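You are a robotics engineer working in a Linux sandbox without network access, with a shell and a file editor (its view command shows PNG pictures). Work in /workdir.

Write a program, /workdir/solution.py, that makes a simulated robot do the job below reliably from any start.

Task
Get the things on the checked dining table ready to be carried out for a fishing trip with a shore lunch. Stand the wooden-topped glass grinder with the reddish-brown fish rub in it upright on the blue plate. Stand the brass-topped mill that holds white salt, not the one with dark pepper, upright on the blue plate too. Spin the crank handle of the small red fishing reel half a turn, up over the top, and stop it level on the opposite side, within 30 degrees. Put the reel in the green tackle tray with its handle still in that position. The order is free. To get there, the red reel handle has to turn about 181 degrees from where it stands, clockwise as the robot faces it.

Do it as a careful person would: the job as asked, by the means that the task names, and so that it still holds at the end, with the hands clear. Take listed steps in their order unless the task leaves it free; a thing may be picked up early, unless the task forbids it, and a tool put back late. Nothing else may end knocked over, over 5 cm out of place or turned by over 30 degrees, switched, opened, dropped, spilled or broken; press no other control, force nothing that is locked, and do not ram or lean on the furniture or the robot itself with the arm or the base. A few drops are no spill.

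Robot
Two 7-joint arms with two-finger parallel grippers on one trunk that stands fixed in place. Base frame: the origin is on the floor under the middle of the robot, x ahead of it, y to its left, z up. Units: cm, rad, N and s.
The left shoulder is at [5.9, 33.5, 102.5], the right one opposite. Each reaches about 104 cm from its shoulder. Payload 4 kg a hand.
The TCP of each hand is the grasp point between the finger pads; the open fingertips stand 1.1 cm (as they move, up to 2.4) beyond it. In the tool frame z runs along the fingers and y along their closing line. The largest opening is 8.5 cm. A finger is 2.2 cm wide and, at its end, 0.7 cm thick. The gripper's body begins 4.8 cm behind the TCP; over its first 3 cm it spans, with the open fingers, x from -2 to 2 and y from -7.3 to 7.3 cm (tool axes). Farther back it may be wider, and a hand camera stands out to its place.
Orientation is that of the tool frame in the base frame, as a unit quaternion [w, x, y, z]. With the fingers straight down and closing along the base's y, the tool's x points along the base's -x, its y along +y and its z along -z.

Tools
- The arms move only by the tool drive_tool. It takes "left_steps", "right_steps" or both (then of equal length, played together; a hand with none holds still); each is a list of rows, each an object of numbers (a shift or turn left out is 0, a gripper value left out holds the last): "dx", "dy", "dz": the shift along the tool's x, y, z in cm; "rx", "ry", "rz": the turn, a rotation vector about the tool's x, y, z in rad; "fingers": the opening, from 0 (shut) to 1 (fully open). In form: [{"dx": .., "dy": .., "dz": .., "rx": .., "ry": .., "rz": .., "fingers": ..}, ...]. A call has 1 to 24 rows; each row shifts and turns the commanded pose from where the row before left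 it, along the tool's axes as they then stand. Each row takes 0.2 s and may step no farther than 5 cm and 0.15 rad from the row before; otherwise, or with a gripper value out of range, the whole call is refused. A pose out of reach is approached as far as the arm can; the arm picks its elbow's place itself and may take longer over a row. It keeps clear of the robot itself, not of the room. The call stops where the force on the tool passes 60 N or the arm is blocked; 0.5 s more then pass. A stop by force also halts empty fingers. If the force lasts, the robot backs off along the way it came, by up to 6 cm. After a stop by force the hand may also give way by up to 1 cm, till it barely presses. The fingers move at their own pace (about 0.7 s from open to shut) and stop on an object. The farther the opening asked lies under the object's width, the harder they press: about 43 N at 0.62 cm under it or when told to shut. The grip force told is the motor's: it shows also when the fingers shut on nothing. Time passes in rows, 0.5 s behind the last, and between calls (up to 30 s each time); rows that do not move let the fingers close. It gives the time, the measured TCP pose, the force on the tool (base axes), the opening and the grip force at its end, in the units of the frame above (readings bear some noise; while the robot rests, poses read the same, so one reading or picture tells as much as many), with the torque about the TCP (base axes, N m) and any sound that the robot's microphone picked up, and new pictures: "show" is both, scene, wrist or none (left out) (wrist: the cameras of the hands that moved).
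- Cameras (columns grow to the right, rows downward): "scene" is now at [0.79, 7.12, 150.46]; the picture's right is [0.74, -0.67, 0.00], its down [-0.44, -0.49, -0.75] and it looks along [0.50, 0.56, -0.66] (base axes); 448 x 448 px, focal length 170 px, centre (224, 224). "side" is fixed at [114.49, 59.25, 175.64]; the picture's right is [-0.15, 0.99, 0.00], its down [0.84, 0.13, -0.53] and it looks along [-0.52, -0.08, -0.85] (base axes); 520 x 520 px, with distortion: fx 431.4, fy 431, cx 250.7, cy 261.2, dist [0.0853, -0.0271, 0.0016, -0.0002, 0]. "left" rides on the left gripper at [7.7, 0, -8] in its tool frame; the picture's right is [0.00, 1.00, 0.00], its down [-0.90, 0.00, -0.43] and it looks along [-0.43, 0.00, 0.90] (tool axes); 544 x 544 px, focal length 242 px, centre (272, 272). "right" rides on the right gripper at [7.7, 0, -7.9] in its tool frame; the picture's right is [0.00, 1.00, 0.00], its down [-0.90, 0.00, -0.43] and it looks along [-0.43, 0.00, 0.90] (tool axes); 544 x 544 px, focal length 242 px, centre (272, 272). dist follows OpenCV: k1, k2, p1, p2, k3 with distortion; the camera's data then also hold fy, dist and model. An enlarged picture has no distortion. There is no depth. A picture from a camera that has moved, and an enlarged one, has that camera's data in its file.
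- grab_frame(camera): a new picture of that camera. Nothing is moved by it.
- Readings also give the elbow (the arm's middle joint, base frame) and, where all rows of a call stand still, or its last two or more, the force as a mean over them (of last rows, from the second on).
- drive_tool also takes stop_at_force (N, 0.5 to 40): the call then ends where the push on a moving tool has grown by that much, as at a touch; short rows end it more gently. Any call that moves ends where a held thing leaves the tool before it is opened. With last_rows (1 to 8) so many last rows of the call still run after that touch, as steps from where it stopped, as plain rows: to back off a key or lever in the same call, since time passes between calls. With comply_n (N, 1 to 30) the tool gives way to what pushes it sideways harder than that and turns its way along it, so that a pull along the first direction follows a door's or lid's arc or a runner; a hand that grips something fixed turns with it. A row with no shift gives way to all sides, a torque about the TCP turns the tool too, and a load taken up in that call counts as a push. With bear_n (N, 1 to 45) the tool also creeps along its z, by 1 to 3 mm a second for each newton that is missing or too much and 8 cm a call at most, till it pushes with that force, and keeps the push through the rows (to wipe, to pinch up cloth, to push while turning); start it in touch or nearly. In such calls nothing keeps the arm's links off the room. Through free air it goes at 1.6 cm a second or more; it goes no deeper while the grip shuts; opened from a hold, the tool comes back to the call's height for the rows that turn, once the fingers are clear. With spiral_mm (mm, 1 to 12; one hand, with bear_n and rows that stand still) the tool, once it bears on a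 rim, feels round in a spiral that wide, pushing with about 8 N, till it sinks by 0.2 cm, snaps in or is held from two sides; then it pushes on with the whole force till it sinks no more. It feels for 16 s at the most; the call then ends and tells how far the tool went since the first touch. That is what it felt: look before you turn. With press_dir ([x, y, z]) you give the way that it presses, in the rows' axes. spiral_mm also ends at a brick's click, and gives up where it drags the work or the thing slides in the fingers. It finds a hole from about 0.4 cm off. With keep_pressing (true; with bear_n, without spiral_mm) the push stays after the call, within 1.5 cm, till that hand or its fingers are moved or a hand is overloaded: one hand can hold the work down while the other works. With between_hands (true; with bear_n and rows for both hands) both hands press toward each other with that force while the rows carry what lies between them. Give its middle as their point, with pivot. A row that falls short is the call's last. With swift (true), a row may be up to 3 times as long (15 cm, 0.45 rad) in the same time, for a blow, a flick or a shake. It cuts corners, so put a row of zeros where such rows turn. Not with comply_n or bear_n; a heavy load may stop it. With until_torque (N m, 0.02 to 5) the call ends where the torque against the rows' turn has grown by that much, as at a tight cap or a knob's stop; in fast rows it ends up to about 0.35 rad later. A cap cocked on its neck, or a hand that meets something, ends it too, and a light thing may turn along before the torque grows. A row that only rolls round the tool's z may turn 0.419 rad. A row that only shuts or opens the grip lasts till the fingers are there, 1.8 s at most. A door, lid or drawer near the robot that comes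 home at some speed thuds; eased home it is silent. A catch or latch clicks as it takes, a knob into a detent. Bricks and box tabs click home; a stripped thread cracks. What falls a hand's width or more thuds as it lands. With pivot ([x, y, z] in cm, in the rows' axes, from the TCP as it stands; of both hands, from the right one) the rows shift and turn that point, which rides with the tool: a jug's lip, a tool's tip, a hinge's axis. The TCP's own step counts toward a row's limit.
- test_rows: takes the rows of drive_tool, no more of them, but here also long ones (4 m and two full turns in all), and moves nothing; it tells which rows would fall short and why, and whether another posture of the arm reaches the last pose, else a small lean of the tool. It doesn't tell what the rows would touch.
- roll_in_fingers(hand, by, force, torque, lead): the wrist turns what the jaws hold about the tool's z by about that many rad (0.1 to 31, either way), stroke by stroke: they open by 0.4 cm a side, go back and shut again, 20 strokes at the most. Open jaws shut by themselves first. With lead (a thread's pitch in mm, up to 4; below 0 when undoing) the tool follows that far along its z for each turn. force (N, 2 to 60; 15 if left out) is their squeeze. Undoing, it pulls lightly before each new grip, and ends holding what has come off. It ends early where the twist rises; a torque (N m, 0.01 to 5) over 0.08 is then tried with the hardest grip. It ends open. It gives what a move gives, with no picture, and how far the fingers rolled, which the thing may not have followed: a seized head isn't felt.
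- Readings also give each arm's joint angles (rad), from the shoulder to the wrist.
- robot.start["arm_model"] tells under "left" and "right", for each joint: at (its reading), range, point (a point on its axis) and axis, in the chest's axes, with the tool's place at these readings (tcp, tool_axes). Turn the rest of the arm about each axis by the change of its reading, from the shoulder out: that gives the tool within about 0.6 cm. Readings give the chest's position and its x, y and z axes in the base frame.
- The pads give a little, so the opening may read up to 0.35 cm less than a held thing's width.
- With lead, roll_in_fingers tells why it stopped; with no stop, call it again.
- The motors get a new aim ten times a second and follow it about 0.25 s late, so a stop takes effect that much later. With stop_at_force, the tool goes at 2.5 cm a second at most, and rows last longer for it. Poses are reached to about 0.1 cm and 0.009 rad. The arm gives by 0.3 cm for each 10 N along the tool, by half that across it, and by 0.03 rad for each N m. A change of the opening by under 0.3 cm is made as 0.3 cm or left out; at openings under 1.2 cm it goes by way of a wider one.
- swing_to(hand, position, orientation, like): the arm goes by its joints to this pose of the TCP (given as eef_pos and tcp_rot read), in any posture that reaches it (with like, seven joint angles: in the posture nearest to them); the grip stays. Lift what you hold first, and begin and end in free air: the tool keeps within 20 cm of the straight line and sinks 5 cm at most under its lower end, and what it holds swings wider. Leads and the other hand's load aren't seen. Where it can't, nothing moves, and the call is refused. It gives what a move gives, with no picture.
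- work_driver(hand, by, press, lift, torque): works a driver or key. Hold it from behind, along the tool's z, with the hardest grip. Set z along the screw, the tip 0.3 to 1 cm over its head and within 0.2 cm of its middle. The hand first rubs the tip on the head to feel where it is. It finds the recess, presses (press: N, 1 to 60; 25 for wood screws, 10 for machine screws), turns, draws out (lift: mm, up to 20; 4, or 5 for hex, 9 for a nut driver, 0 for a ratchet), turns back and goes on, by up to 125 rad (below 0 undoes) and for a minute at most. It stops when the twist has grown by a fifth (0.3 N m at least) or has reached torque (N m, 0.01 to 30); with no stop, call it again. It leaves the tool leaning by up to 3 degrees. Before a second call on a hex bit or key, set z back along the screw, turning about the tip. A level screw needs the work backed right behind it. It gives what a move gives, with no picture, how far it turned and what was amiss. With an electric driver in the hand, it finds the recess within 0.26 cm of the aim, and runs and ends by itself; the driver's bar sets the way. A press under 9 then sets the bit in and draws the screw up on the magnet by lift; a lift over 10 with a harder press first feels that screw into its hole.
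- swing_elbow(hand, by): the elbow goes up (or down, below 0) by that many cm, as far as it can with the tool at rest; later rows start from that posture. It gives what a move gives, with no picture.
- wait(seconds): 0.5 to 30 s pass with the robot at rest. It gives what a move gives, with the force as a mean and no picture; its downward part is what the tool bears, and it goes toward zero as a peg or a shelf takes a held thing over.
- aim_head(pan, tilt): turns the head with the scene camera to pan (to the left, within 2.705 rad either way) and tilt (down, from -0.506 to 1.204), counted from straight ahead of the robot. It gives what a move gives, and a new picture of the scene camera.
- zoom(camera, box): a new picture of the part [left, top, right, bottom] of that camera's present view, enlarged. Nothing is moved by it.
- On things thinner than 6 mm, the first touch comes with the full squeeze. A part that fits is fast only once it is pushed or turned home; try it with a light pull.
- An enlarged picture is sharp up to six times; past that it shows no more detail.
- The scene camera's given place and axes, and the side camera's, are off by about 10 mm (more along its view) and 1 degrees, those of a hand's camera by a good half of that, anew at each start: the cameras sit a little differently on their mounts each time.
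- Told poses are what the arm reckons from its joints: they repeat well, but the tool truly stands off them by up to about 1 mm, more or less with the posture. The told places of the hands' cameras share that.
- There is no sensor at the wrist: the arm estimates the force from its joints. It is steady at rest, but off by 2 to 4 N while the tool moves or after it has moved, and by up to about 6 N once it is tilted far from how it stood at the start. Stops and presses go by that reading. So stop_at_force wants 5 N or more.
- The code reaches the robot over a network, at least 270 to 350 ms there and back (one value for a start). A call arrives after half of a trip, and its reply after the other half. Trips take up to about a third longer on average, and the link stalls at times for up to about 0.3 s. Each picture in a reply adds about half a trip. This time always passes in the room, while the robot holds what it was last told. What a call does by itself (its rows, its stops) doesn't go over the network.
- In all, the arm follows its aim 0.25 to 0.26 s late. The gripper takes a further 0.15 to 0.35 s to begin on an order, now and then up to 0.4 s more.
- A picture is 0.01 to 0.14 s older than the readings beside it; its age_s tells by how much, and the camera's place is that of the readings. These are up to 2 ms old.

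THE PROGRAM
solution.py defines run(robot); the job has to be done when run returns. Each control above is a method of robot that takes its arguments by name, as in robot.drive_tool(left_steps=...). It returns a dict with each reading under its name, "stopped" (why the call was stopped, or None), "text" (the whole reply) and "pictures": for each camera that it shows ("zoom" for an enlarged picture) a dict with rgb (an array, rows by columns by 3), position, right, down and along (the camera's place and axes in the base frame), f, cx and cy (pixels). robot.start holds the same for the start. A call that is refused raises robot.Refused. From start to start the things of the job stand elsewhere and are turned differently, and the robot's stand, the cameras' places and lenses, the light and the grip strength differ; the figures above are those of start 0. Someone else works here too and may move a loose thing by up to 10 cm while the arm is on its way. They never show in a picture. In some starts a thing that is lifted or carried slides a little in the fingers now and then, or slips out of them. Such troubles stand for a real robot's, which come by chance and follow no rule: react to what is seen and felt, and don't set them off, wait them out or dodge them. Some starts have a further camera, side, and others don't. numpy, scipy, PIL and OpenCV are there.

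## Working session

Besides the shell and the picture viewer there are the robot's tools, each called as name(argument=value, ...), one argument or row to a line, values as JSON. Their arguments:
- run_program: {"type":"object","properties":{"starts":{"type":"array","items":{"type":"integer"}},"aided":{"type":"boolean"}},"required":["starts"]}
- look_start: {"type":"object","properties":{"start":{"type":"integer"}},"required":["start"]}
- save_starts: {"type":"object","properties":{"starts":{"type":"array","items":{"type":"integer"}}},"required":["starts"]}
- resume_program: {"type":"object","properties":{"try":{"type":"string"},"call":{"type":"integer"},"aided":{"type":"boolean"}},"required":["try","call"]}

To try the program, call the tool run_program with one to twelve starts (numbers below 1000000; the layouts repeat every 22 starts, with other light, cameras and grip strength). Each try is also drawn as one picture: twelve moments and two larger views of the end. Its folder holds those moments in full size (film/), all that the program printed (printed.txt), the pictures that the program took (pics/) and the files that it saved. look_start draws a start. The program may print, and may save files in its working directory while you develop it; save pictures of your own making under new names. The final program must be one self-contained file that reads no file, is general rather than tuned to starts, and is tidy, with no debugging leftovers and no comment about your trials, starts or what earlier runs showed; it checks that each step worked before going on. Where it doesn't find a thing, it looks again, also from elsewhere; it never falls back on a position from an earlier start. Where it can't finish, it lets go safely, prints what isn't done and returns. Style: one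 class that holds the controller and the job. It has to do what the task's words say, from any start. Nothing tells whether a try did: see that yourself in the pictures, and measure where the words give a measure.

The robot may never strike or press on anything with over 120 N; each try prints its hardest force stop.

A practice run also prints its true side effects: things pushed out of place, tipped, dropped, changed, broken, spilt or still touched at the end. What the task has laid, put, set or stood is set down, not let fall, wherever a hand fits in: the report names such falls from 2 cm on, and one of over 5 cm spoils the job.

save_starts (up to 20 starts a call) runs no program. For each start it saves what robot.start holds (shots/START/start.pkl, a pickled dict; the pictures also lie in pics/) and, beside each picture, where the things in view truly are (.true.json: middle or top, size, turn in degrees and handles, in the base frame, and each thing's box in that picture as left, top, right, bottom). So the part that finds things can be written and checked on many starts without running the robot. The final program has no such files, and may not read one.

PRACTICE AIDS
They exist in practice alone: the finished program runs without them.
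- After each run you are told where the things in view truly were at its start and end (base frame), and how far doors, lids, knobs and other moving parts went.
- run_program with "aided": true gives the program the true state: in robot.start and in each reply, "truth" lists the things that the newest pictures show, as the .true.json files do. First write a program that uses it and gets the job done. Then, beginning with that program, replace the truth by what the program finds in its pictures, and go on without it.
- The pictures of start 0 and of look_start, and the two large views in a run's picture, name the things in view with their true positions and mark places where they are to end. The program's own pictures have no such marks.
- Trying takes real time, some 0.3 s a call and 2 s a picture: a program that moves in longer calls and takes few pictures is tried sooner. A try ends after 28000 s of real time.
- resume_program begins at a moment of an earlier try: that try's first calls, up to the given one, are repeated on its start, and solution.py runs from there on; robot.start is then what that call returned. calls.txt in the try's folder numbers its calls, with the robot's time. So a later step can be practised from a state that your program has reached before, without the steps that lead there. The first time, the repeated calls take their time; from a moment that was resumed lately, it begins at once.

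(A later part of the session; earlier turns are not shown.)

```bash
cd /workdir && ls && wc -l src/* && cat build.sh && cat src/a_head.py
```

```text
base_dev.py
build.sh
cal_dev.py
collect_solution.py
cover.py
dbg1.py
dbg2.py
dbg3.py
dbg4.py
dbg5.py
dbg6.py
dbg7.py
dims.py
edit.py
fing.py
hull2.py
hull_dev.py
job.py
log.txt
montage.py
pics
runs
shots
show.py
show_close.py
show_survey.py
solution.py
src
start0
stats.py
survey.py
test_plan.py
test_surv.py
test_vision.py
tune.py
v
  228 src/a_head.py
  504 src/b_vision.py
  206 src/c_plan.py
  473 src/d_job.py
   68 src/e_dev.py
 1479 total
#!/bin/sh
cd /workdir
{ cat src/a_head.py; echo; echo; cat src/b_vision.py; echo; echo; cat src/c_plan.py src/d_job.py; } > job.py
if [ "$1" = dev ]; then cat job.py src/e_dev.py > solution.py; else cp job.py solution.py; fi
python -c "import ast;ast.parse(open('/workdir/solution.py').read())"
"""Get the shore-lunch things ready: grinder and salt mill onto the plate, reel cranked and into the tray.

Lengths are in cm and angles in rad, in the base frame. A pose is a pair (position, rotation matrix).
A thing's own frame has its origin in the middle of its foot and z up. The reel's y is its crank's
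axis, with the crank on the minus side; the crank's angle is 0 towards -x and pi/2 at the top.
"""
from itertools import product
from types import SimpleNamespace

import cv2
import numpy as np
from scipy import ndimage
from scipy.optimize import least_squares
from scipy.spatial import cKDTree
from scipy.spatial.transform import Rotation
from scipy.special import expit

UP = np.array([0.0, 0.0, 1.0])
HANDS = ("left", "right")
USUAL_TABLE_HEIGHT = 76.0

SHOULDERS = {"left": np.array([5.9, 33.5, 102.5]), "right": np.array([5.9, -33.5, 102.5])}
UPPER_ARM, FOREARM, WRIST_TO_TCP = 42.08, 31.43, 30.95
FULL_OPENING = 8.5
CAMERA_IN_TOOL = np.array([7.7, 0.0, -8.0])

SPOOL_HEIGHT = 3.78
TIPPED_ROLL = 1.67                  # a reel that has fallen over lies on its discs, rolled this far
CRANK_AXIS_HEIGHT = 4.0
CRANK_RADIUS = 2.3
KNOB_Y = -6.1
KNOB_WIDTH = 1.45

HOVER, KNOB_HOVER = 11.0, 5.0       # the hand looks from this far back before it goes in
KNOB_OPENING = 3.6
RELEASE = 1.8                       # the fingers open by this much to let go
BRISK, CAREFUL, CREEPING = (4.5, 0.14), (1.8, 0.09), (0.2, 0.02)    # the step and turn of a row


class Trouble(Exception):
    """A step did not work out; the scene has to be looked at anew."""


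# ---------------------------------------------------------------- geometry

def level(heading):
    """The level unit vector at this heading."""
    return np.array([np.cos(heading), np.sin(heading), 0.0])


def heading_of(vector):
    return np.arctan2(vector[1], vector[0])


def turn(rotation_vector):
    return cv2.Rodrigues(np.asarray(rotation_vector, float))[0]


def turn_of(rotation):
    return Rotation.from_matrix(rotation).as_rotvec()


def wrap(angle):
    return (angle + np.pi) % (2 * np.pi) - np.pi


def apart(a, b):
    """The level distance between two points."""
    return float(np.hypot(a[0] - b[0], a[1] - b[1]))


def compose(a, b):
    return a[0] + a[1] @ b[0], a[1] @ b[1]


def inverse(pose):
    return -pose[1].T @ pose[0], pose[1].T


def placed(pose, points):
    return pose[0] + points @ pose[1].T


def shifted(pose, by):
    return pose[0] + by, pose[1]


def backed(pose, distance):
    """The tool pose drawn back along its fingers."""
    return shifted(pose, -distance * pose[1][:, 2])


def tool_frame(heading, tilt):
    """Fingers leaning by tilt from straight down towards heading, closing level, camera on top."""
    z = np.sin(tilt) * level(heading) - np.cos(tilt) * UP
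    x = np.cos(tilt) * level(heading) + np.sin(tilt) * UP
    return np.column_stack([x, np.cross(z, x), z])


def between(a, b, step, step_turn):
    """Evenly spaced poses after a, up to and with b."""
    rotation = turn_of(b[1] @ a[1].T)
    count = int(np.ceil(max(np.linalg.norm(b[0] - a[0]) / step, np.linalg.norm(rotation) / step_turn, 1)))
    return [(a[0] + (b[0] - a[0]) * k / count, turn(rotation * k / count) @ a[1]) for k in range(1, count + 1)]


def plane_grid(low, high, step, z):
    x, y = np.meshgrid(np.arange(low[0], high[0], step), np.arange(low[1], high[1], step), indexing="ij")
    return np.stack([x, y, np.full_like(x, z)], -1)


def box(xs, ys, zs):
    return np.array(list(product(xs, ys, zs)), float)


def lathe(*profile, sides=20):
    """Points on a body of revolution about z, from (radius, height) pairs."""
    angles = np.linspace(0, 2 * np.pi, sides, endpoint=False)
    return np.concatenate([np.c_[r * np.cos(angles), r * np.sin(angles), np.full(sides, z)] for r, z in profile])


def axle(height, *profile, x=0.0):
    """Points on a body of revolution about a level axis along y, from (radius, y) pairs."""
    return lathe(*profile)[:, [0, 2, 1]] + [x, 0, height]


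# ---------------------------------------------------------------- the things and the hand

# Convex parts, each with the colour that it shows (None: no telling colour).
SHAPES = {
    "plate": [("blue", lathe((11.15, 2.1), sides=48))],
    "tray": [("green", np.r_[box(np.linspace(-10.9, 10.9, 12), (-7.9, 7.9), (0, 3)),
                             box((-10.9, 10.9), np.linspace(-7.9, 7.9, 9), (0, 3))])],
    "grinder": [("wood", lathe((1.7, 8.65), (2.1, 9.5), (2.2, 10.5), (2.05, 11.2), (0.6, 11.6))),
                (None, lathe((2.25, 0), (2.35, 6), (1.9, 8.2)))],
    "mill": [("brass", lathe((3.3, 5.1), (3.45, 5.5), (2.0, 6.6), (0.7, 7.0))),
             (None, lathe((3.3, 0), (3.2, 5.0)))],
    "reel": [("red", axle(SPOOL_HEIGHT, (2.9, -2.72), (2.9, -1.95))),
             ("red", axle(SPOOL_HEIGHT, (2.9, 1.95), (2.9, 2.72))),
             (None, axle(SPOOL_HEIGHT, (2.33, -1.95), (2.33, 1.95))),
             (None, axle(CRANK_AXIS_HEIGHT, (0.8, -4.7), (0.8, -2.72))),
             (None, box((-3.3, 3.3), (-2.8, 2.8), (0, 0.3)))],
}
KNOB = axle(0, (0.3, -4.9), (0.65, KNOB_Y), (0.35, -6.55))

# Points on the surfaces that the hand and its load have to keep clear of.
SOLIDS = {
    "plate": lathe((11.5, 2.2), (10.5, 1.9), (9.5, 1.5), (8.5, 1.0), sides=90),
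    "tray": np.r_[box(np.arange(-11, 11.1, 0.5), (-8, -7.5, 7.5, 8), (1.5, 3)),
                  box((-11, -10.5, 10.5, 11), np.arange(-8, 8.1, 0.5), (1.5, 3))],
    "grinder": lathe(*product((2.4,), np.linspace(0, 11.7, 13)), (1.2, 11.7)),
    "mill": lathe(*product((3.5,), np.linspace(0, 9.5, 11)), (2.2, 9.5), (1.0, 9.5), sides=24),
    "reel": np.r_[axle(SPOOL_HEIGHT, *product((3.0,), np.linspace(-2.8, 2.8, 5))),
                  box((-3.3, 0, 3.3), (-2.8, 0, 2.8), (0,)), box((-3, 0, 3), (-4.7, -6.8), (3.3, 4.7))],
}
FLOOR_HEIGHTS = {"plate": 0.5, "tray": 0.4}
PLATE_FLAT_RADIUS = 7.2
TRAY_HALF_INSIDE = np.array([10.4, 7.4])


def thing_at(kind, position, yaw=0.0):
    return SimpleNamespace(kind=kind, pose=(np.array(position, float), turn(yaw * UP)), crank=None)


def changed(thing, **changes):
    return SimpleNamespace(**{**vars(thing), **changes})


def crank_pin(angle):
    """Where the knob's axis passes y = 0 in the reel's frame."""
    return np.array([-CRANK_RADIUS * np.cos(angle), 0, CRANK_AXIS_HEIGHT + CRANK_RADIUS * np.sin(angle)])


def parts_of(thing):
    """The thing's convex parts in the base frame, as (colour, points)."""
    parts = SHAPES[thing.kind]
    if thing.crank is not None:
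        parts = parts + [("wood", KNOB + crank_pin(thing.crank))]
    return [(colour, placed(thing.pose, points)) for colour, points in parts]


def lowest(thing):
    """The height of the thing's lowest point."""
    return min(points[:, 2].min() for _, points in parts_of(thing))


def upright(thing):
    return thing.pose[1][2, 2] > 0.95


def holds(container, point):
    """Whether the point is over the plate's hollow or the tray's floor."""
    local = (point - container.pose[0]) @ container.pose[1]
    return np.hypot(*local[:2]) < 8.0 if container.kind == "plate" else np.all(np.abs(local[:2]) < TRAY_HALF_INSIDE)


def floor_under(point, table_z, things):
    """The height of the plate's or the tray's floor at this point, or else the table's."""
    return table_z + sum(FLOOR_HEIGHTS[t.kind] for t in things if t.kind in FLOOR_HEIGHTS and holds(t, point))


def finger_reach(gap):
    """How far the fingertips stand beyond the TCP at this opening."""
    return 2.4 - 1.3 * (max(gap - 1, 0) / (FULL_OPENING - 1)) ** 2


def hand_outline(gap):
    """Convex parts that cover what a hand's camera sees of its gripper, in the tool frame."""
    tip, half = finger_reach(gap), gap / 2
    parts = [box((-3.0, 3.3), (-3.6, 3.6), (-7.0, -6.0))]
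    for side in (np.array([1, 1, 1]), np.array([1, -1, 1])):
        root = box((-1.5, 2.0), (half - 0.2, half + 3.0), (tip - 3.7,))
        parts.append(side * box((-1.25, 1.25), (half - 0.15, half + 1.5), (tip - 4.0, tip + 0.15)))
        parts.append(side * np.r_[root, box((-1.2, 1.2), (half, half + 1.5), (tip - 1.0,))])
        parts.append(side * np.r_[root, box((-2.0, 2.2), (0.4, 7.4), (-7.5,))])
    return parts


def hand_spheres(gap):
    """Spheres that cover the gripper, its camera and the wrist, as rows of x, y, z and radius in the tool frame."""
    tip, half = finger_reach(gap), gap / 2
    joint, knuckle = np.array([half + 2.2, tip - 5.0]), np.array([5.3 + 0.08 * gap, -6.3 - 0.28 * gap])
    finger = [(x, half + 0.4, tip - back, 0.4) for x, back in product((-0.72, 0.72), (0.35, 1.2, 2.0, 2.8))]
    for x in (-0.45, 0.45):
        finger += [(x, half + 1.0, tip - 3.9, 1.0), (x, *joint, 1.05), (x, *(joint + knuckle) / 2, 1.1), (x, *knuckle, 1.1)]
    body = [(0, y, -7.5, 2.0) for y in (-2.2, 0, 2.2)] + [(0, 0, -10.5, 3.9), (0, 0, -13.5, 3.9)]
    body += [(0, 0, z, 4.7) for z in range(-18, -35, -4)] + [(7.5, 0, -9.5, 3.0), (5.0, 0, -12.0, 2.5)]
    return np.r_[finger, np.array(finger) * [1, -1, 1, 1], body]
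```

```bash
cd /workdir && cat src/b_vision.py
```

```text
# ---------------------------------------------------------------- pictures

def make_view(camera, picture, tool=None, gap=None):
    """A picture with its camera's told pose and, for a hand's camera, the tool's pose and opening."""
    rgb, focal, centre = picture["rgb"], picture["f"], np.array([picture["cx"], picture["cy"]])
    if picture.get("dist") is not None:
        lens = np.array([[focal, 0, centre[0]], [0, picture.get("fy", focal), centre[1]], [0, 0, 1]])
        plain = np.array([[focal, 0, centre[0]], [0, focal, centre[1]], [0, 0, 1]])
        rgb = cv2.undistort(rgb, lens, np.asarray(picture["dist"], float), None, plain)
    axes = np.column_stack([picture["right"], picture["down"], picture["along"]])
    told = np.array(picture["position"], float), Rotation.from_matrix(axes).as_matrix()
    view = SimpleNamespace(camera=camera, rgb=rgb, focal=focal, centre=centre - 0.5, told=told, pose=told,
                           tool=tool, gap=gap)
    mark_hand(view)
    return view


def remount(view, mount):
    """Correct the told pose by the camera's shift and turn on its mount."""
    view.pose = compose(view.told, (mount[:3], turn(mount[3:])))


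def mark_hand(view):
    """Note which pixels the camera's own gripper leaves open."""
    hidden = np.zeros(view.rgb.shape[:2], np.uint8)
    if view.tool is not None:
        for points in hand_outline(view.gap):
            paint(hidden, project(view, view.tool[0] + points @ view.tool[1].T), 1)
    view.open = 1 - hidden.astype(np.float32)


def project(view, points):
    local = (points - view.pose[0]) @ view.pose[1]
    return view.centre + view.focal * local[..., :2] / np.maximum(local[..., 2:], 0.5)


def depth_of(view, point):
    return (point - view.pose[0]) @ view.pose[1][:, 2]


def on_plane(view, pixels, z):
    """Where the pixels' rays meet the level plane at height z."""
    slopes = (pixels - view.centre) / view.focal
    rays = np.concatenate([slopes, np.ones_like(slopes[..., :1])], -1) @ view.pose[1].T
    return view.pose[0] + rays * (z - view.pose[0][2]) / rays[..., 2:]


def sample(view, image, points):
    """The image's values at a 2D array of points; 0 outside of it."""
    pixels = np.clip(project(view, points), -9, 9999).astype(np.float32)
    return cv2.remap(image, pixels[..., 0], pixels[..., 1], cv2.INTER_LINEAR)


def paint(canvas, pixels, value):
    """Fill the convex hull of the pixels."""
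    if len(pixels):
        hull = cv2.convexHull(np.round(np.clip(pixels, -20000, 20000) * 16).astype(np.int32))
        cv2.fillConvexPoly(canvas, hull, value, cv2.LINE_8, 4)


def blur(image, sigma):
    return cv2.GaussianBlur(image, (0, 0), sigma)


def tints(logs):
    """Redness, blueness and lightness from logarithmic colour."""
    return np.stack([logs[..., 0] - logs[..., 1], logs[..., 2] - logs[..., 1], logs[..., 1]], -1)


def mark_colours(view, cloth):
    """Balance the picture on the cloth's half-tone checks and rate each pixel for the things' colours."""
    tint = tints(np.log(blur(view.rgb.astype(np.float32), 0.7) + 6))
    grid = plane_grid(view.pose[0] - 70, view.pose[0] + 70, 0.7, cloth.z)
    shade, plain = cloth_shades(cloth, grid)
    usable = (shade == 1) & plain & on_cloth(cloth, grid) & (sample(view, view.open, grid) > 0.99)
    seen = sample(view, tint, grid)[usable]
    white = np.array([0.25, -0.05, 5.0])
    for spread in (0.25, 0.12):
        alike = np.all(np.abs(seen - white)[:, :2] < spread, axis=1)
        if alike.sum() > 30:
            white = np.median(seen[alike], axis=0)
    view.tint = (tint - white - [0.03, -0.15, 0.2]).astype(np.float32)
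    pixels = np.stack(np.meshgrid(*map(np.arange, view.open.shape[::-1])), -1) + 1e-3
    in_check = cloth_shades(cloth, on_plane(view, pixels, cloth.z))[0] == 2
    view.blue_checks = cv2.dilate(in_check.astype(np.float32), np.ones((3, 3), np.uint8))
    red, blue = view.tint[..., 0], view.tint[..., 1]
    view.colours = {
        "red": expit((red + 0.6 * np.minimum(blue, 0) - 0.6) / 0.12),
        "green": expit((-red - 0.2) / 0.06) * expit((-blue - 0.05) / 0.06),
        "blue": expit((blue - 0.36) / 0.05),
        "brass": expit((-blue - 0.5) / 0.08) * expit((red + 0.1) / 0.05) * expit((0.8 - red) / 0.05),
        "wood": expit((-blue - 0.14) / 0.04) * expit((blue + 0.62) / 0.06)
                * expit((red - 0.02) / 0.04) * expit((0.55 - red) / 0.05),
    }


# ---------------------------------------------------------------- the checked cloth

def find_checks(view, z):
    """Pixels of the middles of the cloth's whole blue checks."""
    step = 0.2
    grid = plane_grid(view.pose[0] - 120, view.pose[0] + 120, step, z)
    rgb = sample(view, view.rgb.astype(np.float32), grid) + 9
    seen = sample(view, view.open, grid) > 0.99
    blue = ((rgb[..., 2] > 1.22 * rgb[..., 0]) & seen).astype(np.uint8)
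    blue = cv2.morphologyEx(blue, cv2.MORPH_OPEN, np.ones((3, 3), np.uint8))
    cut_off = cv2.dilate((~seen).astype(np.uint8), np.ones((7, 7), np.uint8))
    middles = []
    for contour in cv2.findContours(blue, cv2.RETR_EXTERNAL, cv2.CHAIN_APPROX_NONE)[0]:
        short, long = np.sort(cv2.minAreaRect(contour)[1]) * step
        moments = cv2.moments(contour)
        square = 4 < short and long < min(7, short + 0.7) and moments["m00"] * step ** 2 > 0.85 * short * long
        if square and not cut_off[contour[:, 0, 1], contour[:, 0, 0]].any():
            middles.append(grid[0, 0] + step * np.array([moments["m01"], moments["m10"], 0]) / moments["m00"])
    return project(view, np.reshape(middles, (-1, 3)))


def find_pad_marks(views):
    """Find the light strips beside the open finger pads: points in the tool frame, and their pixels."""
    view = views[0]
    light = np.log(blur(np.mean([v.rgb[..., 1] for v in views], axis=0).astype(np.float32), 0.6) + 10)
    along, across = np.linspace(-2.2, 0.7, 16), np.linspace(4.52, 4.86, 6)
    edges = [(box((1.1,), (4.4 * side,), along), [0, 0.06 * side, 0]) for side in (1, -1)]
    edges += [(box((1.1,), across * side, (-2.55,)), [0, 0, 0.09]) for side in (1, -1)]
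    best = np.zeros(3)
    for step in (0.07, 0.015):
        shifts = best + box(*[step * np.arange(-7, 8)] * 3)
        contrast = 0
        for points, inward in edges:
            bright, dark = (sample(view, light, view.tool[0] + (shifts[:, None] + points + offset) @ view.tool[1].T)
                            for offset in (np.array(inward), -np.array(inward)))
            contrast = contrast + np.mean(bright - dark, axis=1) / len(edges)
        best = shifts[np.argmax(contrast)]
    if contrast.max() < 0.2:
        return np.zeros((0, 3)), np.zeros((0, 2))
    marks = box((1.1,), (-4.4, 4.4), (-2.55, 0.7))
    return marks, project(view, view.tool[0] + (marks + best) @ view.tool[1].T)


def calibrate(views):
    """Find each hand camera's seat on its mount, and the cloth, from checks seen in several views."""
    checks = [find_checks(view, USUAL_TABLE_HEIGHT) for view in views]
    eyes = np.concatenate([np.tile(view.pose[0], (len(found), 1)) for view, found in zip(views, checks)])
    own = {hand: [view for view in views if view.camera == hand] for hand in HANDS}
    usual = np.r_[np.zeros(12), USUAL_TABLE_HEIGHT]
    spread = np.r_[np.tile([0.6, 0.6, 0.9, 0.01, 0.01, 0.01], 2), 2.0]

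    def places(unknowns):
        for view in views:
            remount(view, unknowns[:6] if view.camera == HANDS[0] else unknowns[6:12])
        return np.concatenate([on_plane(view, found, unknowns[12]) for view, found in zip(views, checks)])

    def errors(unknowns, pairs, pad_marks):
        points = places(unknowns)
        blurring = np.sum((points - eyes) ** 2, axis=1)[pairs].mean(axis=1, keepdims=True) / 150 ** 2
        terms = [(points[pairs[:, 0], :2] - points[pairs[:, 1], :2]) / blurring, (unknowns - usual) / spread]
        for hand, (marks, pixels) in pad_marks.items():
            view = own[hand][0]
            terms += [project(view, view.tool[0] + marks @ view.tool[1].T) - pixels] * 6
        return np.concatenate([term.ravel() for term in terms])

    unknowns, pad_marks = usual, {}
    for gate in (3.5, 1.5, 0.7):
        pairs = cKDTree(places(unknowns)).query_pairs(gate, output_type="ndarray")
        if len(pairs) < 40:
            raise Trouble("too little of the checked cloth is in view")
        if gate < 1:
            pad_marks = {hand: find_pad_marks(own[hand]) for hand in HANDS}
        unknowns = least_squares(errors, unknowns, loss="soft_l1", x_scale=spread, args=(pairs, pad_marks)).x
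    points = places(unknowns)
    return dict(zip(HANDS, unknowns[:12].reshape(2, 6))), fit_cloth(points[np.unique(pairs)])


def fit_cloth(checks):
    """The lattice of the blue checks, and how far it extends."""
    points = checks[:, :2]
    pairs = cKDTree(points).query_pairs(13, output_type="ndarray")
    steps = (points[pairs[:, 0]] - points[pairs[:, 1]]) @ [1, 1j]
    steps = steps[np.abs(steps) > 8]
    basis = np.median(np.abs(steps)) * turn(np.angle(np.mean(steps ** 4)) / 4 * UP)[:2, :2].T
    origin = points[np.argmin(np.linalg.norm(points - points.mean(axis=0), axis=1))]
    for _ in range(3):
        cells = np.round((points - origin) @ np.linalg.inv(basis))
        solution = np.linalg.lstsq(np.c_[cells, np.ones(len(cells))], points, rcond=None)[0]
        basis, origin = solution[:2], solution[2]
    return SimpleNamespace(z=checks[0, 2], origin=origin, to_cells=np.linalg.inv(basis),
                           low=cells.min(axis=0) - 0.25, high=cells.max(axis=0) + 0.25)


def cloth_shades(cloth, points):
    """The cloth's shade at the points (0 cream, 1 half-tone, 2 blue), and where it is clear of a border."""
    cells = (points[..., :2] - cloth.origin) @ cloth.to_cells
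    offset = np.abs(cells - np.round(cells))
    return (offset < 0.25).sum(axis=-1), np.all(np.abs(offset - 0.25) > 0.035, axis=-1)


def on_cloth(cloth, points, beyond=0.0):
    """Whether the points lie among the blue checks that were seen, or within so many periods of them."""
    cells = (points[..., :2] - cloth.origin) @ cloth.to_cells
    return np.all((cells > cloth.low - beyond) & (cells < cloth.high + beyond), axis=-1)


def bare_cloth(view, cloth, grid, ignored):
    """Where on the table's grid this view shows the cloth's pattern, and where it can tell at all."""
    seen = (sample(view, view.open * (1 - ignored), grid) > 0.99) & on_cloth(cloth, grid, 0.5)
    shade, plain = cloth_shades(cloth, grid)
    usable = seen & plain
    if any(np.sum(usable & (shade == k)) < 50 for k in range(3)):
        return np.zeros_like(seen), np.zeros_like(seen)
    actual = np.log(sample(view, blur(view.rgb.astype(np.float32), 0.7), grid) + 40)
    expected = np.array([np.median(actual[usable & (shade == k)], axis=0) for k in range(3)])[shade]
    weight = usable.astype(np.float32)[..., None]
    share = cv2.blur(weight, (11, 11))

    def mean(image):
        return cv2.blur(image * weight, (11, 11)) / (share[..., None] + 1e-6)

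    def covariance(a, b):
        return (mean(a * b) - mean(a) * mean(b)).mean(axis=-1)

    own, model = covariance(actual, actual), covariance(expected, expected)
    matches = ((covariance(actual, expected) > 0.85 * np.sqrt(np.abs(own * model)))
               & (own < 2.2 * model) & (own > 0.3 * model) & (share > 0.35) & (model > 5e-4))
    return seen & (cv2.dilate(matches.astype(np.uint8), np.ones((9, 9), np.uint8)) > 0), seen


def carve_heights(views, cloth, grid, things):
    """Heights over the grid of whatever hides the cloth from nearly all views, apart from the known things."""
    step = grid[1, 0, 0] - grid[0, 0, 0]
    maps = []
    for view in views:
        known = np.zeros(view.open.shape, np.uint8)
        for thing in things:
            paint(known, outline(view, np.concatenate([points for _, points in parts_of(thing)])), 1)
        known = cv2.dilate(known, np.ones((7, 7), np.uint8))
        maps.append(np.dstack([*bare_cloth(view, cloth, grid, known), np.zeros(grid.shape[:2])]).astype(np.uint8))
    heights = np.zeros(grid.shape[:2])
    standing = on_cloth(cloth, grid)
    for height in np.arange(2.0, 26.0):
        counts = 0
        for view, bare in zip(views, maps):
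            scale = (view.pose[0][2] - cloth.z) / (view.pose[0][2] - cloth.z - height)
            row, column = (1 - scale) * (view.pose[0][:2] - grid[0, 0, :2]) / step
            counts = counts + cv2.warpAffine(bare, np.array([[scale, 0, column], [0, scale, row]]), heights.shape[::-1],
                                             flags=cv2.INTER_NEAREST | cv2.WARP_INVERSE_MAP)
        standing &= (counts[..., 0] <= 0.15 * counts[..., 1]) & (counts[..., 1] >= 2)
        heights[standing] = height + 0.5
    return heights


# ---------------------------------------------------------------- finding and fitting things

def outline(view, points):
    """The pixels of those of the points that lie before the camera."""
    return project(view, points[depth_of(view, points) > 1])


def draw(view, parts, shape, corner=(0, 0), scale=1.0):
    """Render parts, far ones first: each pixel gets its part's number, counted from 1."""
    canvas = np.zeros(shape, np.uint8)
    distances = [np.linalg.norm(points.mean(axis=0) - view.pose[0]) for _, points in parts]
    for k in np.argsort(distances)[::-1]:
        paint(canvas, (outline(view, parts[k][1]) - corner) * scale, int(k) + 1)
    return canvas


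def cut_window(view, thing, others, margin):
    """The view's colour evidence round the thing, less what the hand, nearer things or look-alikes cover."""
    points = np.concatenate([part for _, part in parts_of(thing)])
    pixels, limit = outline(view, points), view.open.shape[::-1]
    if len(pixels) < 3:
        return None
    distance = np.linalg.norm(points.mean(axis=0) - view.pose[0])
    per_cm = view.focal / max(depth_of(view, points.mean(axis=0)), 0.7 * distance)
    corner = np.maximum(pixels.min(axis=0) - margin * per_cm, 0)
    extent = np.minimum(pixels.max(axis=0) + margin * per_cm, limit) - corner
    if extent.min() < 8:
        return None
    scale = 170 / extent.max()
    size = tuple(int(n) + 1 for n in extent * scale)
    warp = np.array([[scale, 0, -corner[0] * scale], [0, scale, -corner[1] * scale]])
    colours = {colour for colour, _ in parts_of(thing)} - {None}
    covering = [(colour, part) for other in others if other.kind not in FLOOR_HEIGHTS for colour, part in parts_of(other)
                if thing.kind in FLOOR_HEIGHTS or colour in colours
                or np.linalg.norm(part.mean(axis=0) - view.pose[0]) < distance - 1.5]
    inside = cv2.warpAffine(np.ones_like(view.open), warp, size) * (draw(view, covering, size[::-1], corner, scale) == 0)
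    unhidden = cv2.warpAffine(view.open, warp, size)
    window = SimpleNamespace(view=view, corner=corner, scale=scale, shape=size[::-1], maps={})
    for colour in colours:
        rating = cv2.warpAffine(view.colours[colour], warp, size)
        valid = inside * np.maximum(unhidden, rating > 0.7)
        if colour == "blue":
            valid *= 1 - cv2.warpAffine(view.blue_checks, warp, size)
        sigma = max(0.5 * per_cm * scale, 3.0)
        surround = blur(rating * valid, sigma) / (blur(valid, sigma) + 1e-3)
        evidence = valid * (rating - surround + 0.3 * (rating - 0.5))
        window.maps[colour] = SimpleNamespace(rating=rating, valid=valid, evidence=evidence.ravel(), sigma=sigma)
    return window


def cut_windows(views, thing, others, margin):
    return [window for view in views if (window := cut_window(view, thing, others, margin))]


def agreement(windows, thing):
    """How well the thing's coloured parts cover their colours' evidence."""
    parts = parts_of(thing)
    total = 0.0
    for window in windows:
        numbers = draw(window.view, parts, window.shape, window.corner, window.scale).ravel()
        for colour, maps in window.maps.items():
            sums = np.bincount(numbers, maps.evidence, len(parts) + 1)[1:]
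            total += sum(value for value, part in zip(sums, parts) if part[0] == colour)
    return total


def quality(windows, thing, colour=None):
    """The share of the thing's visible coloured parts that shows the colour, less the share round them."""
    parts = parts_of(thing)
    colour = colour or parts[0][0]
    shows = np.array([False] + [part[0] == colour for part in parts])
    sums = np.zeros((2, 2))
    for window in windows:
        maps = window.maps[colour]
        inner = shows[draw(window.view, parts, window.shape, window.corner, window.scale)]
        rim = (blur(inner.astype(np.float32), maps.sigma) > 0.1) & ~inner
        sums += [[np.sum((maps.rating * maps.valid)[area]), np.sum(maps.valid[area])] for area in (inner, rim)]
    return sums[0, 0] / (sums[0, 1] + 30) - sums[1, 0] / (sums[1, 1] + 30)


def refine(views, thing, freedoms, others=(), reach=0.8):
    """Fit the thing to the views by a pattern search; each freedom moves it by about a cm for a unit."""
    windows = cut_windows(views, thing, others, 1.5 + 2 * reach)
    best = agreement(windows, thing)
    step = reach
    while windows and step > 0.03:
        for _ in range(5):
            before = best
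            for freedom, amount in product(freedoms, (step, -step)):
                trial = freedom(thing, amount)
                score = agreement(windows, trial)
                if score > best:
                    thing, best = trial, score
            if best == before:
                break
        step /= 2
    return changed(thing, quality=quality(windows, thing), score=best,
                   knob_quality=0.0 if thing.crank is None else quality(windows, thing, "wood"))


def sliding(direction):
    return lambda thing, amount: changed(thing, pose=shifted(thing.pose, amount * np.asarray(direction, float)))


def spinning(axis, about=(0, 0, 0), lever=4.0):
    """The freedom to turn about an axis of the base frame through a point of the thing's own frame."""
    def freedom(thing, amount):
        position, rotation = thing.pose
        turned = turn(np.asarray(axis) * amount / lever) @ rotation
        return changed(thing, pose=(position + (rotation - turned) @ about, turned))
    return freedom


def cranking(thing, amount):
    return changed(thing, crank=thing.crank + amount / CRANK_RADIUS)


def level_freedoms(thing):
    """The ways in which a standing thing may have moved."""
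    freedoms = [sliding((1, 0, 0)), sliding((0, 1, 0))]
    if thing.kind in ("tray", "reel"):
        freedoms.append(spinning(UP, SPOOL_HEIGHT * UP, lever=10.0 if thing.kind == "tray" else 4.0))
    return freedoms


def colour_peaks(views, cloth, kind, covering, near=None):
    """Places on the table where the views agree on a patch of the kind's colour, best first."""
    step, colour, (height, radius, least) = 0.5, SHAPES[kind][0][0], SEARCHES[kind][:3]
    middle, half = (np.zeros(2), 135) if near is None else (near[:2], 16 + radius)
    grid = plane_grid(middle - half, middle + half, step, cloth.z + height)
    seen = [sample(view, view.open * (draw(view, covering, view.open.shape) == 0), grid) for view in views]
    total = sum(sample(view, view.colours[colour], grid) * weight for view, weight in zip(views, seen))
    disc = cv2.getStructuringElement(cv2.MORPH_ELLIPSE, (2 * int(radius / step) + 1,) * 2).astype(np.float32)
    total, count = (cv2.filter2D(image, -1, disc / disc.sum()) for image in (total, sum(seen)))
    rating = total / np.maximum(count, min(1.6, 0.6 * len(views))) * on_cloth(cloth, grid, 0.6)
    rating *= np.min([np.linalg.norm(grid - shoulder, axis=-1) for shoulder in SHOULDERS.values()], axis=0) < 114
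    peaks = []
    while rating.max() > least and len(peaks) < 8:
        peak = grid[np.unravel_index(np.argmax(rating), rating.shape)]
        rating[np.linalg.norm(grid - peak, axis=-1) < 2 * radius] = 0
        peaks.append(peak - height * UP)
    return peaks


def find_crank(views, reel, others, sides=(0, np.pi)):
    """Tell on which side of the reel the knob is and at what angle, and fit the whole reel."""
    trials = []
    for flip in sides:
        side = changed(reel, pose=(reel.pose[0], reel.pose[1] @ turn(flip * UP)), crank=0.0)
        windows = cut_windows(views, side, others, 3.0)
        for angle in np.radians(np.arange(-84, 270, 12)):
            trial = changed(side, crank=angle)
            trials.append((quality(windows, trial, "wood"), trial))
    reel = max(trials, key=lambda trial: trial[0])[1]
    return refine(views, reel, level_freedoms(reel) + [cranking], others, reach=0.3)


# For each kind: the height and radius of its patch of colour, the least share of that patch,
# the turns to try, and the least quality of a fit.
SEARCHES = {
    "mill": (7.0, 2.5, 0.35, (0,), 0.35),
    "grinder": (10.0, 2.0, 0.2, (0,), 0.28),
    "plate": (2.1, 9.0, 0.45, (0,), 0.35),
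    "tray": (2.0, 7.0, 0.5, np.radians(range(0, 180, 20)), 0.5),
    "reel": (4.0, 3.5, 0.13, np.radians(range(0, 180, 20)), 0.42),
}


def views_of(views, point):
    """The closest views that show the point."""
    closest = sorted(views, key=lambda view: np.linalg.norm(view.pose[0] - point))
    return ([view for view in closest if sample(view, view.open, point[None, None]) > 0.5] or closest)[:6]


def resting(views, cloth, thing, others):
    """The thing fitted as it rests on the table, or on the floor of the plate or the tray."""
    thing = sliding(UP)(thing, floor_under(thing.pose[0], cloth.z, others) - lowest(thing))
    return refine(views, thing, level_freedoms(thing), others, 0.5)


def settle(views, cloth, thing, others):
    """Tell how the thing rests: a reel on its foot or rolled over, a mill or grinder on a floor or higher up."""
    if thing.kind in FLOOR_HEIGHTS:
        return refine(views, thing, level_freedoms(thing), others, 0.3)
    if thing.kind == "reel":
        rolling = spinning(thing.pose[1][:, 1], SPOOL_HEIGHT * UP, lever=1.0)
        rolls = np.array([0, TIPPED_ROLL, -TIPPED_ROLL]) - np.arctan2(-thing.pose[1][2, 0], thing.pose[1][2, 2])
        windows = cut_windows(views, thing, others, 2.5)
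        return max((resting(views, cloth, rolling(thing, roll), others) for roll in rolls),
                   key=lambda trial: agreement(windows, trial) * (1.1 if upright(trial) else 1))
    thing = refine(views, thing, level_freedoms(thing) + [sliding(UP)], others, 0.5)
    raised = abs(lowest(thing) - floor_under(thing.pose[0], cloth.z, others)) > 0.9
    return thing if raised else resting(views, cloth, thing, others)


def find_kind(views, cloth, kind, others, near=None):
    """All things of this kind that the views show, best first."""
    height, _, _, yaws, good = SEARCHES[kind]
    covering = [part for other in others if other.kind not in FLOOR_HEIGHTS for part in parts_of(other)]
    found = []
    for peak in colour_peaks(views, cloth, kind, covering if kind in FLOOR_HEIGHTS else [], near):
        if kind == "grinder" and any(other.kind == "mill" and apart(other.pose[0], peak) < 4.5 for other in others):
            continue
        chosen = views_of(views, peak + height * UP)
        peak = peak + (1.5 * UP if kind == "mill" else 0)
        windows = cut_windows(chosen[:3], thing_at(kind, peak), others + found, 5.0)
        offsets = np.zeros((1, 3)) if kind in ("mill", "grinder") else box(*[np.arange(-3, 3.1, 1.0)] * 2, (0,))
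        thing = max((thing_at(kind, peak + offset, yaw) for offset, yaw in product(offsets, yaws)),
                    key=lambda trial: agreement(windows, trial))
        thing = refine(chosen, thing, level_freedoms(thing), others + found, 1.0)
        thing = settle(chosen, cloth, thing, others + found)
        fresh = all(apart(thing.pose[0], other.pose[0]) > 3.5 for other in found)
        if thing.quality > good and fresh and -1.0 < lowest(thing) - cloth.z < 3.2:
            found.append(thing)
    return sorted(found, key=lambda thing: -thing.quality)


def find_all(views, cloth):
    """All things in the views, each fitted once more with the others known."""
    found = []
    for kind in SEARCHES:
        found += find_kind(views, cloth, kind, found)
    for k, thing in enumerate(found):
        others, chosen = found[:k] + found[k + 1:], views_of(views, placed(thing.pose, 4 * UP))
        found[k] = settle(chosen, cloth, thing, others)
        if thing.kind == "reel":
            found[k] = find_crank(chosen, found[k], others)
    return found


def tints_seen(views, thing, region, things):
    """The tints that the views show of a region of the thing, where neither a top nor another thing hides it."""
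    parts = [(None, placed(thing.pose, region))]
    parts += [part for other in things if other.kind not in FLOOR_HEIGHTS and other is not thing for part in parts_of(other)]
    if region[:, 2].max() < SHAPES[thing.kind][0][1][:, 2].min():
        parts.append(parts_of(thing)[0])
    seen = [np.zeros((0, 3))]
    for view in views:
        if depth_of(view, parts[0][1][0]) > 3:
            seen.append(view.tint[(draw(view, parts, view.open.shape) == 1) & (view.open > 0)])
    return np.concatenate(seen)


def filling_rating(views, thing, things):
    """Above 0 for a mill with a white filling, and for a grinder with a reddish one under warm, light wood."""
    if thing.kind == "mill":
        filling = tints_seen(views, thing, lathe((2.7, 1.2), (2.7, 3.8)), things)
        return np.median(filling[:, 2]) + 1.02 if len(filling) > 30 else -1.0
    filling = tints_seen(views, thing, lathe((1.6, 1.0), (1.6, 3.8)), things)
    beside_label = filling[filling[:, 2] < -0.8]
    top = tints_seen(views, thing, lathe((1.8, 9.5), (1.8, 11.0)), things)
    if min(len(beside_label), len(top)) < 30:
        return -1.0
    return np.median(beside_label[:, 0]) + np.median(top, axis=0) @ [0, -1, 0.4] - 0.2
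```

```bash
cd /workdir && cat src/c_plan.py
```

```text
# ---------------------------------------------------------------- planning

def trace(start, route, step, step_turn):
    """The route's poses after start, filled in to small steps."""
    return [pose for a, b in zip([start] + route, route) for pose in between(a, b, step, step_turn)]


def stacked(poses):
    return np.array([pose[0] for pose in poses]), np.array([pose[1] for pose in poses])


def unit(vectors):
    return vectors / (np.linalg.norm(vectors, axis=-1, keepdims=True) + 1e-9)


def strain(hand, poses):
    """How awkward the tool poses are for the arm with its elbow up; infinite where it can't take them."""
    positions, rotations = stacked(poses)
    fingers = rotations[:, :, 2]
    wrist = positions - WRIST_TO_TCP * fingers - SHOULDERS[hand]
    length, outward = np.linalg.norm(wrist, axis=1), unit(wrist * [1, 1, 0])
    spread = np.arccos(np.clip((length ** 2 + FOREARM ** 2 - UPPER_ARM ** 2) / (2 * length * FOREARM), -1, 1))
    slope = (np.arcsin(wrist[:, 2] / length) - spread)[:, None]
    forearm, top = np.cos(slope) * outward + np.sin(slope) * UP, np.cos(slope) * UP - np.sin(slope) * outward
    in_line = np.sum(forearm * fingers, axis=1)
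    top = top - (np.sum(top * fingers, axis=1) / (1.001 + in_line))[:, None] * (forearm + fingers)
    twist = np.arccos(np.clip(np.sum(unit(top) * rotations[:, :, 0], axis=1), -1, 1))
    bend, out = np.arccos(np.clip(in_line, -1, 1)), np.hypot(wrist[:, 0], wrist[:, 1])
    cost = (np.maximum(length - 64, 0) / 6) ** 2 + (np.maximum(38 - out, 0) / 8) ** 2
    cost += 0.3 * twist ** 2 + (np.maximum(bend - 1.6, 0) / 0.3) ** 2
    return np.where((length < 72.6) & (out > 24) & (bend < 2.0) & (twist < 2.5), cost, np.inf)


def gaps(scene, poses, spheres):
    """For each tool pose, the spheres' least distance from the table, the known things and the clutter."""
    positions, rotations = stacked(poses)
    centres = positions[:, None] + spheres[:, :3] @ rotations.transpose(0, 2, 1)
    found = [centres[..., 2] - scene.table_z]
    found += [tree.query(centres, distance_upper_bound=9.0)[0] for tree in (scene.known, scene.clutter)]
    return [(distance - spheres[:, 3]).min(axis=1) for distance in found]


def crowding(scene, poses, spheres, least=0.2):
    """How close the spheres come to anything; the clutter's outline is generous, so it may be grazed."""
    table, known, clutter = gaps(scene, poses, spheres)
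    cost = 2 * np.exp(-np.maximum(table, 0) / 0.4) + 6 * np.exp(-np.maximum(np.minimum(known, clutter), -2) / 0.8)
    return np.where((table > 0.2) & (known > least) & (clutter > least - 1.2), cost, np.inf)


def visit_costs(scene, hand, poses, gap, hover):
    """The cost of coming to each tool pose along the fingers, from hover cm away."""
    costs = strain(hand, poses)
    live = np.flatnonzero(np.isfinite(costs))
    if len(live):
        lines = [[backed(poses[k], distance) for k in live] for distance in np.linspace(0, hover, 4)]
        costs[live] = np.maximum(costs[live], strain(hand, lines[-1]))
        costs[live] += np.max([crowding(scene, line, hand_spheres(gap)) for line in lines], axis=0)
    return costs


def lifted(pose):
    return shifted(backed(pose, 0.8), UP)


def grasps_of(thing):
    """Ways to grip the thing, each with its cost, the tool's pose, the width between the pads and their opening.

    Grips are deep, and upright pads are preferred: what slips from between them lands on its foot.
    """
    grasps = []

    def add(cost, point, frame, depth, width, room=3.0):
        pose = compose(thing.pose, backed((np.asarray(point, float), frame), depth))
        grasps.append(SimpleNamespace(cost=cost, pose=pose, width=width, opening=min(width + room, FULL_OPENING)))

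    if thing.kind != "reel":
        height, width, tilts = (3.9, 6.9, (1.1, 1.0, 1.2, 1.3)) if thing.kind == "mill" else (6.0, 4.75, (1.0, 0.9, 1.1, 1.2))
        for heading, (rank, tilt) in product(np.radians(range(0, 360, 10)), enumerate(tilts)):
            add(0.15 * rank, height * UP, tool_frame(heading, tilt), 0.3, width)
        return grasps
    for lean, side in product(np.radians(range(-120, 121, 10)), (1, -1)):
        across_discs = turn([0, lean, 0]) @ tool_frame(0, 0) @ turn(np.pi / 2 * (1 - side) * UP)
        near_crank = np.cos(thing.crank - lean - np.pi / 2) > 0.45
        add(1.2 + lean ** 2 + 3 * near_crank, SPOOL_HEIGHT * UP, across_discs, 3.3, 5.45, room=1.6)
    if upright(thing):
        for lean, pitch, side in product(np.radians(range(-42, 43, 7)), np.radians((0, -9, 9, -17, 17)), (1, -1)):
            add(14 * lean ** 2 + 6 * pitch ** 2, SPOOL_HEIGHT * UP, reel_frame(lean, pitch, side), 0.75, 4.6)
        for pitch, way, side in product(np.radians((25, 35, 45, 55)), (1, -1), (1, -1)):
            add(3 + pitch, (0, -2.2 * way, SPOOL_HEIGHT), reel_frame(0, way * pitch, side), 0.4, 6.0)
    else:
        lean = np.pi / 2 * np.sign(thing.pose[1][2, 0])
        for pitch, way, side in product(np.radians((0, 15, 30, 45)), (1, -1), (1, -1)):
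            add(3 + pitch, (0, -2.0 * way, 3.35), reel_frame(lean, way * pitch, side), 0.8, 6.6)
    return grasps


def reel_frame(lean, pitch, side):
    """In the reel's frame: fingers down and closing across the crank's axis, pitched towards +y, leant about y."""
    z, x = np.array([0, np.sin(pitch), -np.cos(pitch)]), side * np.array([0, np.cos(pitch), np.sin(pitch)])
    return turn([0, lean, 0]) @ np.column_stack([x, np.cross(z, x), z])


def knob_grasp(reel, crank, lean, pitch, side):
    """The tool pose that pinches the knob near the fingertips, clear of the crank's arm."""
    frame = reel_frame(lean, pitch, side)
    offset = frame @ [-0.3 * side, 0, 0.8 - finger_reach(KNOB_WIDTH)]
    return compose(reel.pose, (crank_pin(crank) + [0, KNOB_Y, 0] + offset, frame))


def stroke_plans(scene, hand, reel, goal, pitches=np.radians((15, 0, 30, 42, 54))):
    """Ranges of lean in which the hand can work the crank all the way to the goal, best first."""
    leans, cranks = np.radians(np.arange(-66, 67, 6)), np.linspace(reel.crank, goal, 4)
    plans = []
    for pitch, side in product(pitches, (1, -1)):
        poses = [knob_grasp(reel, crank, lean, pitch, side) for lean, crank in product(leans, cranks)]
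        costs = visit_costs(scene, hand, poses, KNOB_OPENING, KNOB_HOVER).reshape(len(leans), -1).max(axis=1)
        for steps in (10, 8, 6):
            for k in range(len(leans) - steps):
                cost = costs[k:k + steps + 1].max() + 0.3 * (10 - steps) + 2 * (pitch - 0.2) ** 2 + abs(leans[k + steps // 2])
                plans.append(SimpleNamespace(cost=cost, hand=hand, pitch=pitch, side=side, leans=leans[[k, k + steps]]))
    return sorted((plan for plan in plans if np.isfinite(plan.cost)), key=lambda plan: plan.cost)


def load_spheres(thing, grip):
    """The held thing's surface, as spheres of no size in the tool frame."""
    points = placed(grip, SOLIDS[thing.kind][::2])
    return np.c_[points, np.zeros(len(points))]


def put_options(scene, hand, grip, width, spots):
    """Costs and tool poses for setting the held thing down on the spots, best first."""
    poses = [compose(spot, inverse(grip)) for _, spot in spots]
    if not poses:
        return []
    costs = visit_costs(scene, hand, poses, min(width + RELEASE, FULL_OPENING), HOVER) + [cost for cost, _ in spots]
    return [(costs[k], poses[k]) for k in np.argsort(costs) if np.isfinite(costs[k])]


def carry_route(scene, hand, start, end, thing, grip, width):
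    """The lowest clear way for a load between two tool poses, straight or by one detour; None if there is none."""
    load = load_spheres(thing, grip)
    spheres = np.r_[hand_spheres(width), load]
    middle = (start[0] + end[0]) / 2, turn(turn_of(end[1] @ start[1].T) / 2) @ start[1]
    detours = [np.zeros(3)] + [radius * level(a) for radius, a in product((5, 10, 18), np.radians(range(0, 360, 45)))]
    best, best_cost = None, np.inf
    for height, detour in product((3.3, 4.2, 6.0, 9.0, 14.0, 24.0), detours):
        route = [shifted(pose, max(scene.table_z + height - placed(pose, load[:, :3])[:, 2].min(), 0) * UP)
                 for pose in (start, shifted(middle, detour), end)] + [end]
        cost = 2.0 * height + 0.15 * np.linalg.norm(detour)
        if cost < best_cost:
            poses = trace(start, route, 1.5, 0.08)
            cost += strain(hand, poses).max()
        if cost < best_cost:
            least = np.array([min(apart(pose[0], start[0]), apart(pose[0], end[0]), 4) / 4 - 0.2 for pose in poses])
            cost += 0.1 * crowding(scene, poses, spheres, least).sum()
        if cost < best_cost:
            best, best_cost = route, cost
    return best


def lowered(scene, tool, thing, grip):
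    """The tool pose at which the held thing would rest on the table; one that merely leans is stood straight."""
    position, rotation = compose(tool, grip)
    if rotation[2, 2] > 0.75:
        rotation = turn(unit(np.cross(rotation[:, 2], UP)) * np.arccos(min(rotation[2, 2], 1))) @ rotation
    drop = lowest(changed(thing, pose=(position, rotation))) - scene.table_z
    return compose((position - drop * UP, rotation), inverse(grip))


def room_below(scene, tool, thing, grip):
    """How far the held thing would stand from anything if it sank to the table."""
    return min(found[0] for found in gaps(scene, [lowered(scene, tool, thing, grip)], load_spheres(thing, grip))[1:])


def raised(hand, pose, z):
    """The tool pose lifted to at least this height, and drawn towards the shoulder as far as the arm needs."""
    pose = shifted(pose, max(z - pose[0][2], 0) * UP)
    wrist = backed(pose, WRIST_TO_TCP)[0] - SHOULDERS[hand]
    excess = np.hypot(*wrist[:2]) - np.sqrt(max((UPPER_ARM + FOREARM - 2) ** 2 - wrist[2] ** 2, 0))
    return shifted(pose, -max(excess, 0) * unit(wrist * [1, 1, 0]))


def travel_route(scene, hand, start, end):
    """A way for the empty hand, high over the loose things and clear of the tall ones."""
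    spheres = hand_spheres(FULL_OPENING)
    for height in (22, 27, 32):
        route = [raised(hand, pose, scene.table_z + height) for pose in (start, end)]
        if min(np.min(found) for found in gaps(scene, trace(route[0], route[1:], 2.0, 0.1), spheres)) > 3.5:
            break
    return route + [end]


def survey_poses(hand, direction):
    """Tool poses from which this hand's camera sees the table that lies in that direction; the first is out of the way."""
    side = 1 if hand == "left" else -1
    ahead = heading_of(85 * level(direction) - SHOULDERS[hand])
    poses = []
    for aside, radius, z, heading, tilt in (
            (0.75, 62, 120, 0.25, 0.7), (1.15, 70, 120, 0.75, 0.45), (0.85, 58, 122, 1.0, 0.6), (0.4, 56, 114, 0.3, 0.85),
            (0.35, 72, 122, 0.0, 0.55), (-0.05, 70, 118, 0.3, 0.65), (-0.05, 57, 121, 0.05, 0.6)):
        frame = tool_frame(ahead + side * heading, tilt)
        camera = SHOULDERS[hand] * [1, 1, 0] + radius * level(ahead + side * aside) + z * UP
        poses.append((camera - frame @ CAMERA_IN_TOOL, frame))
    return poses
```

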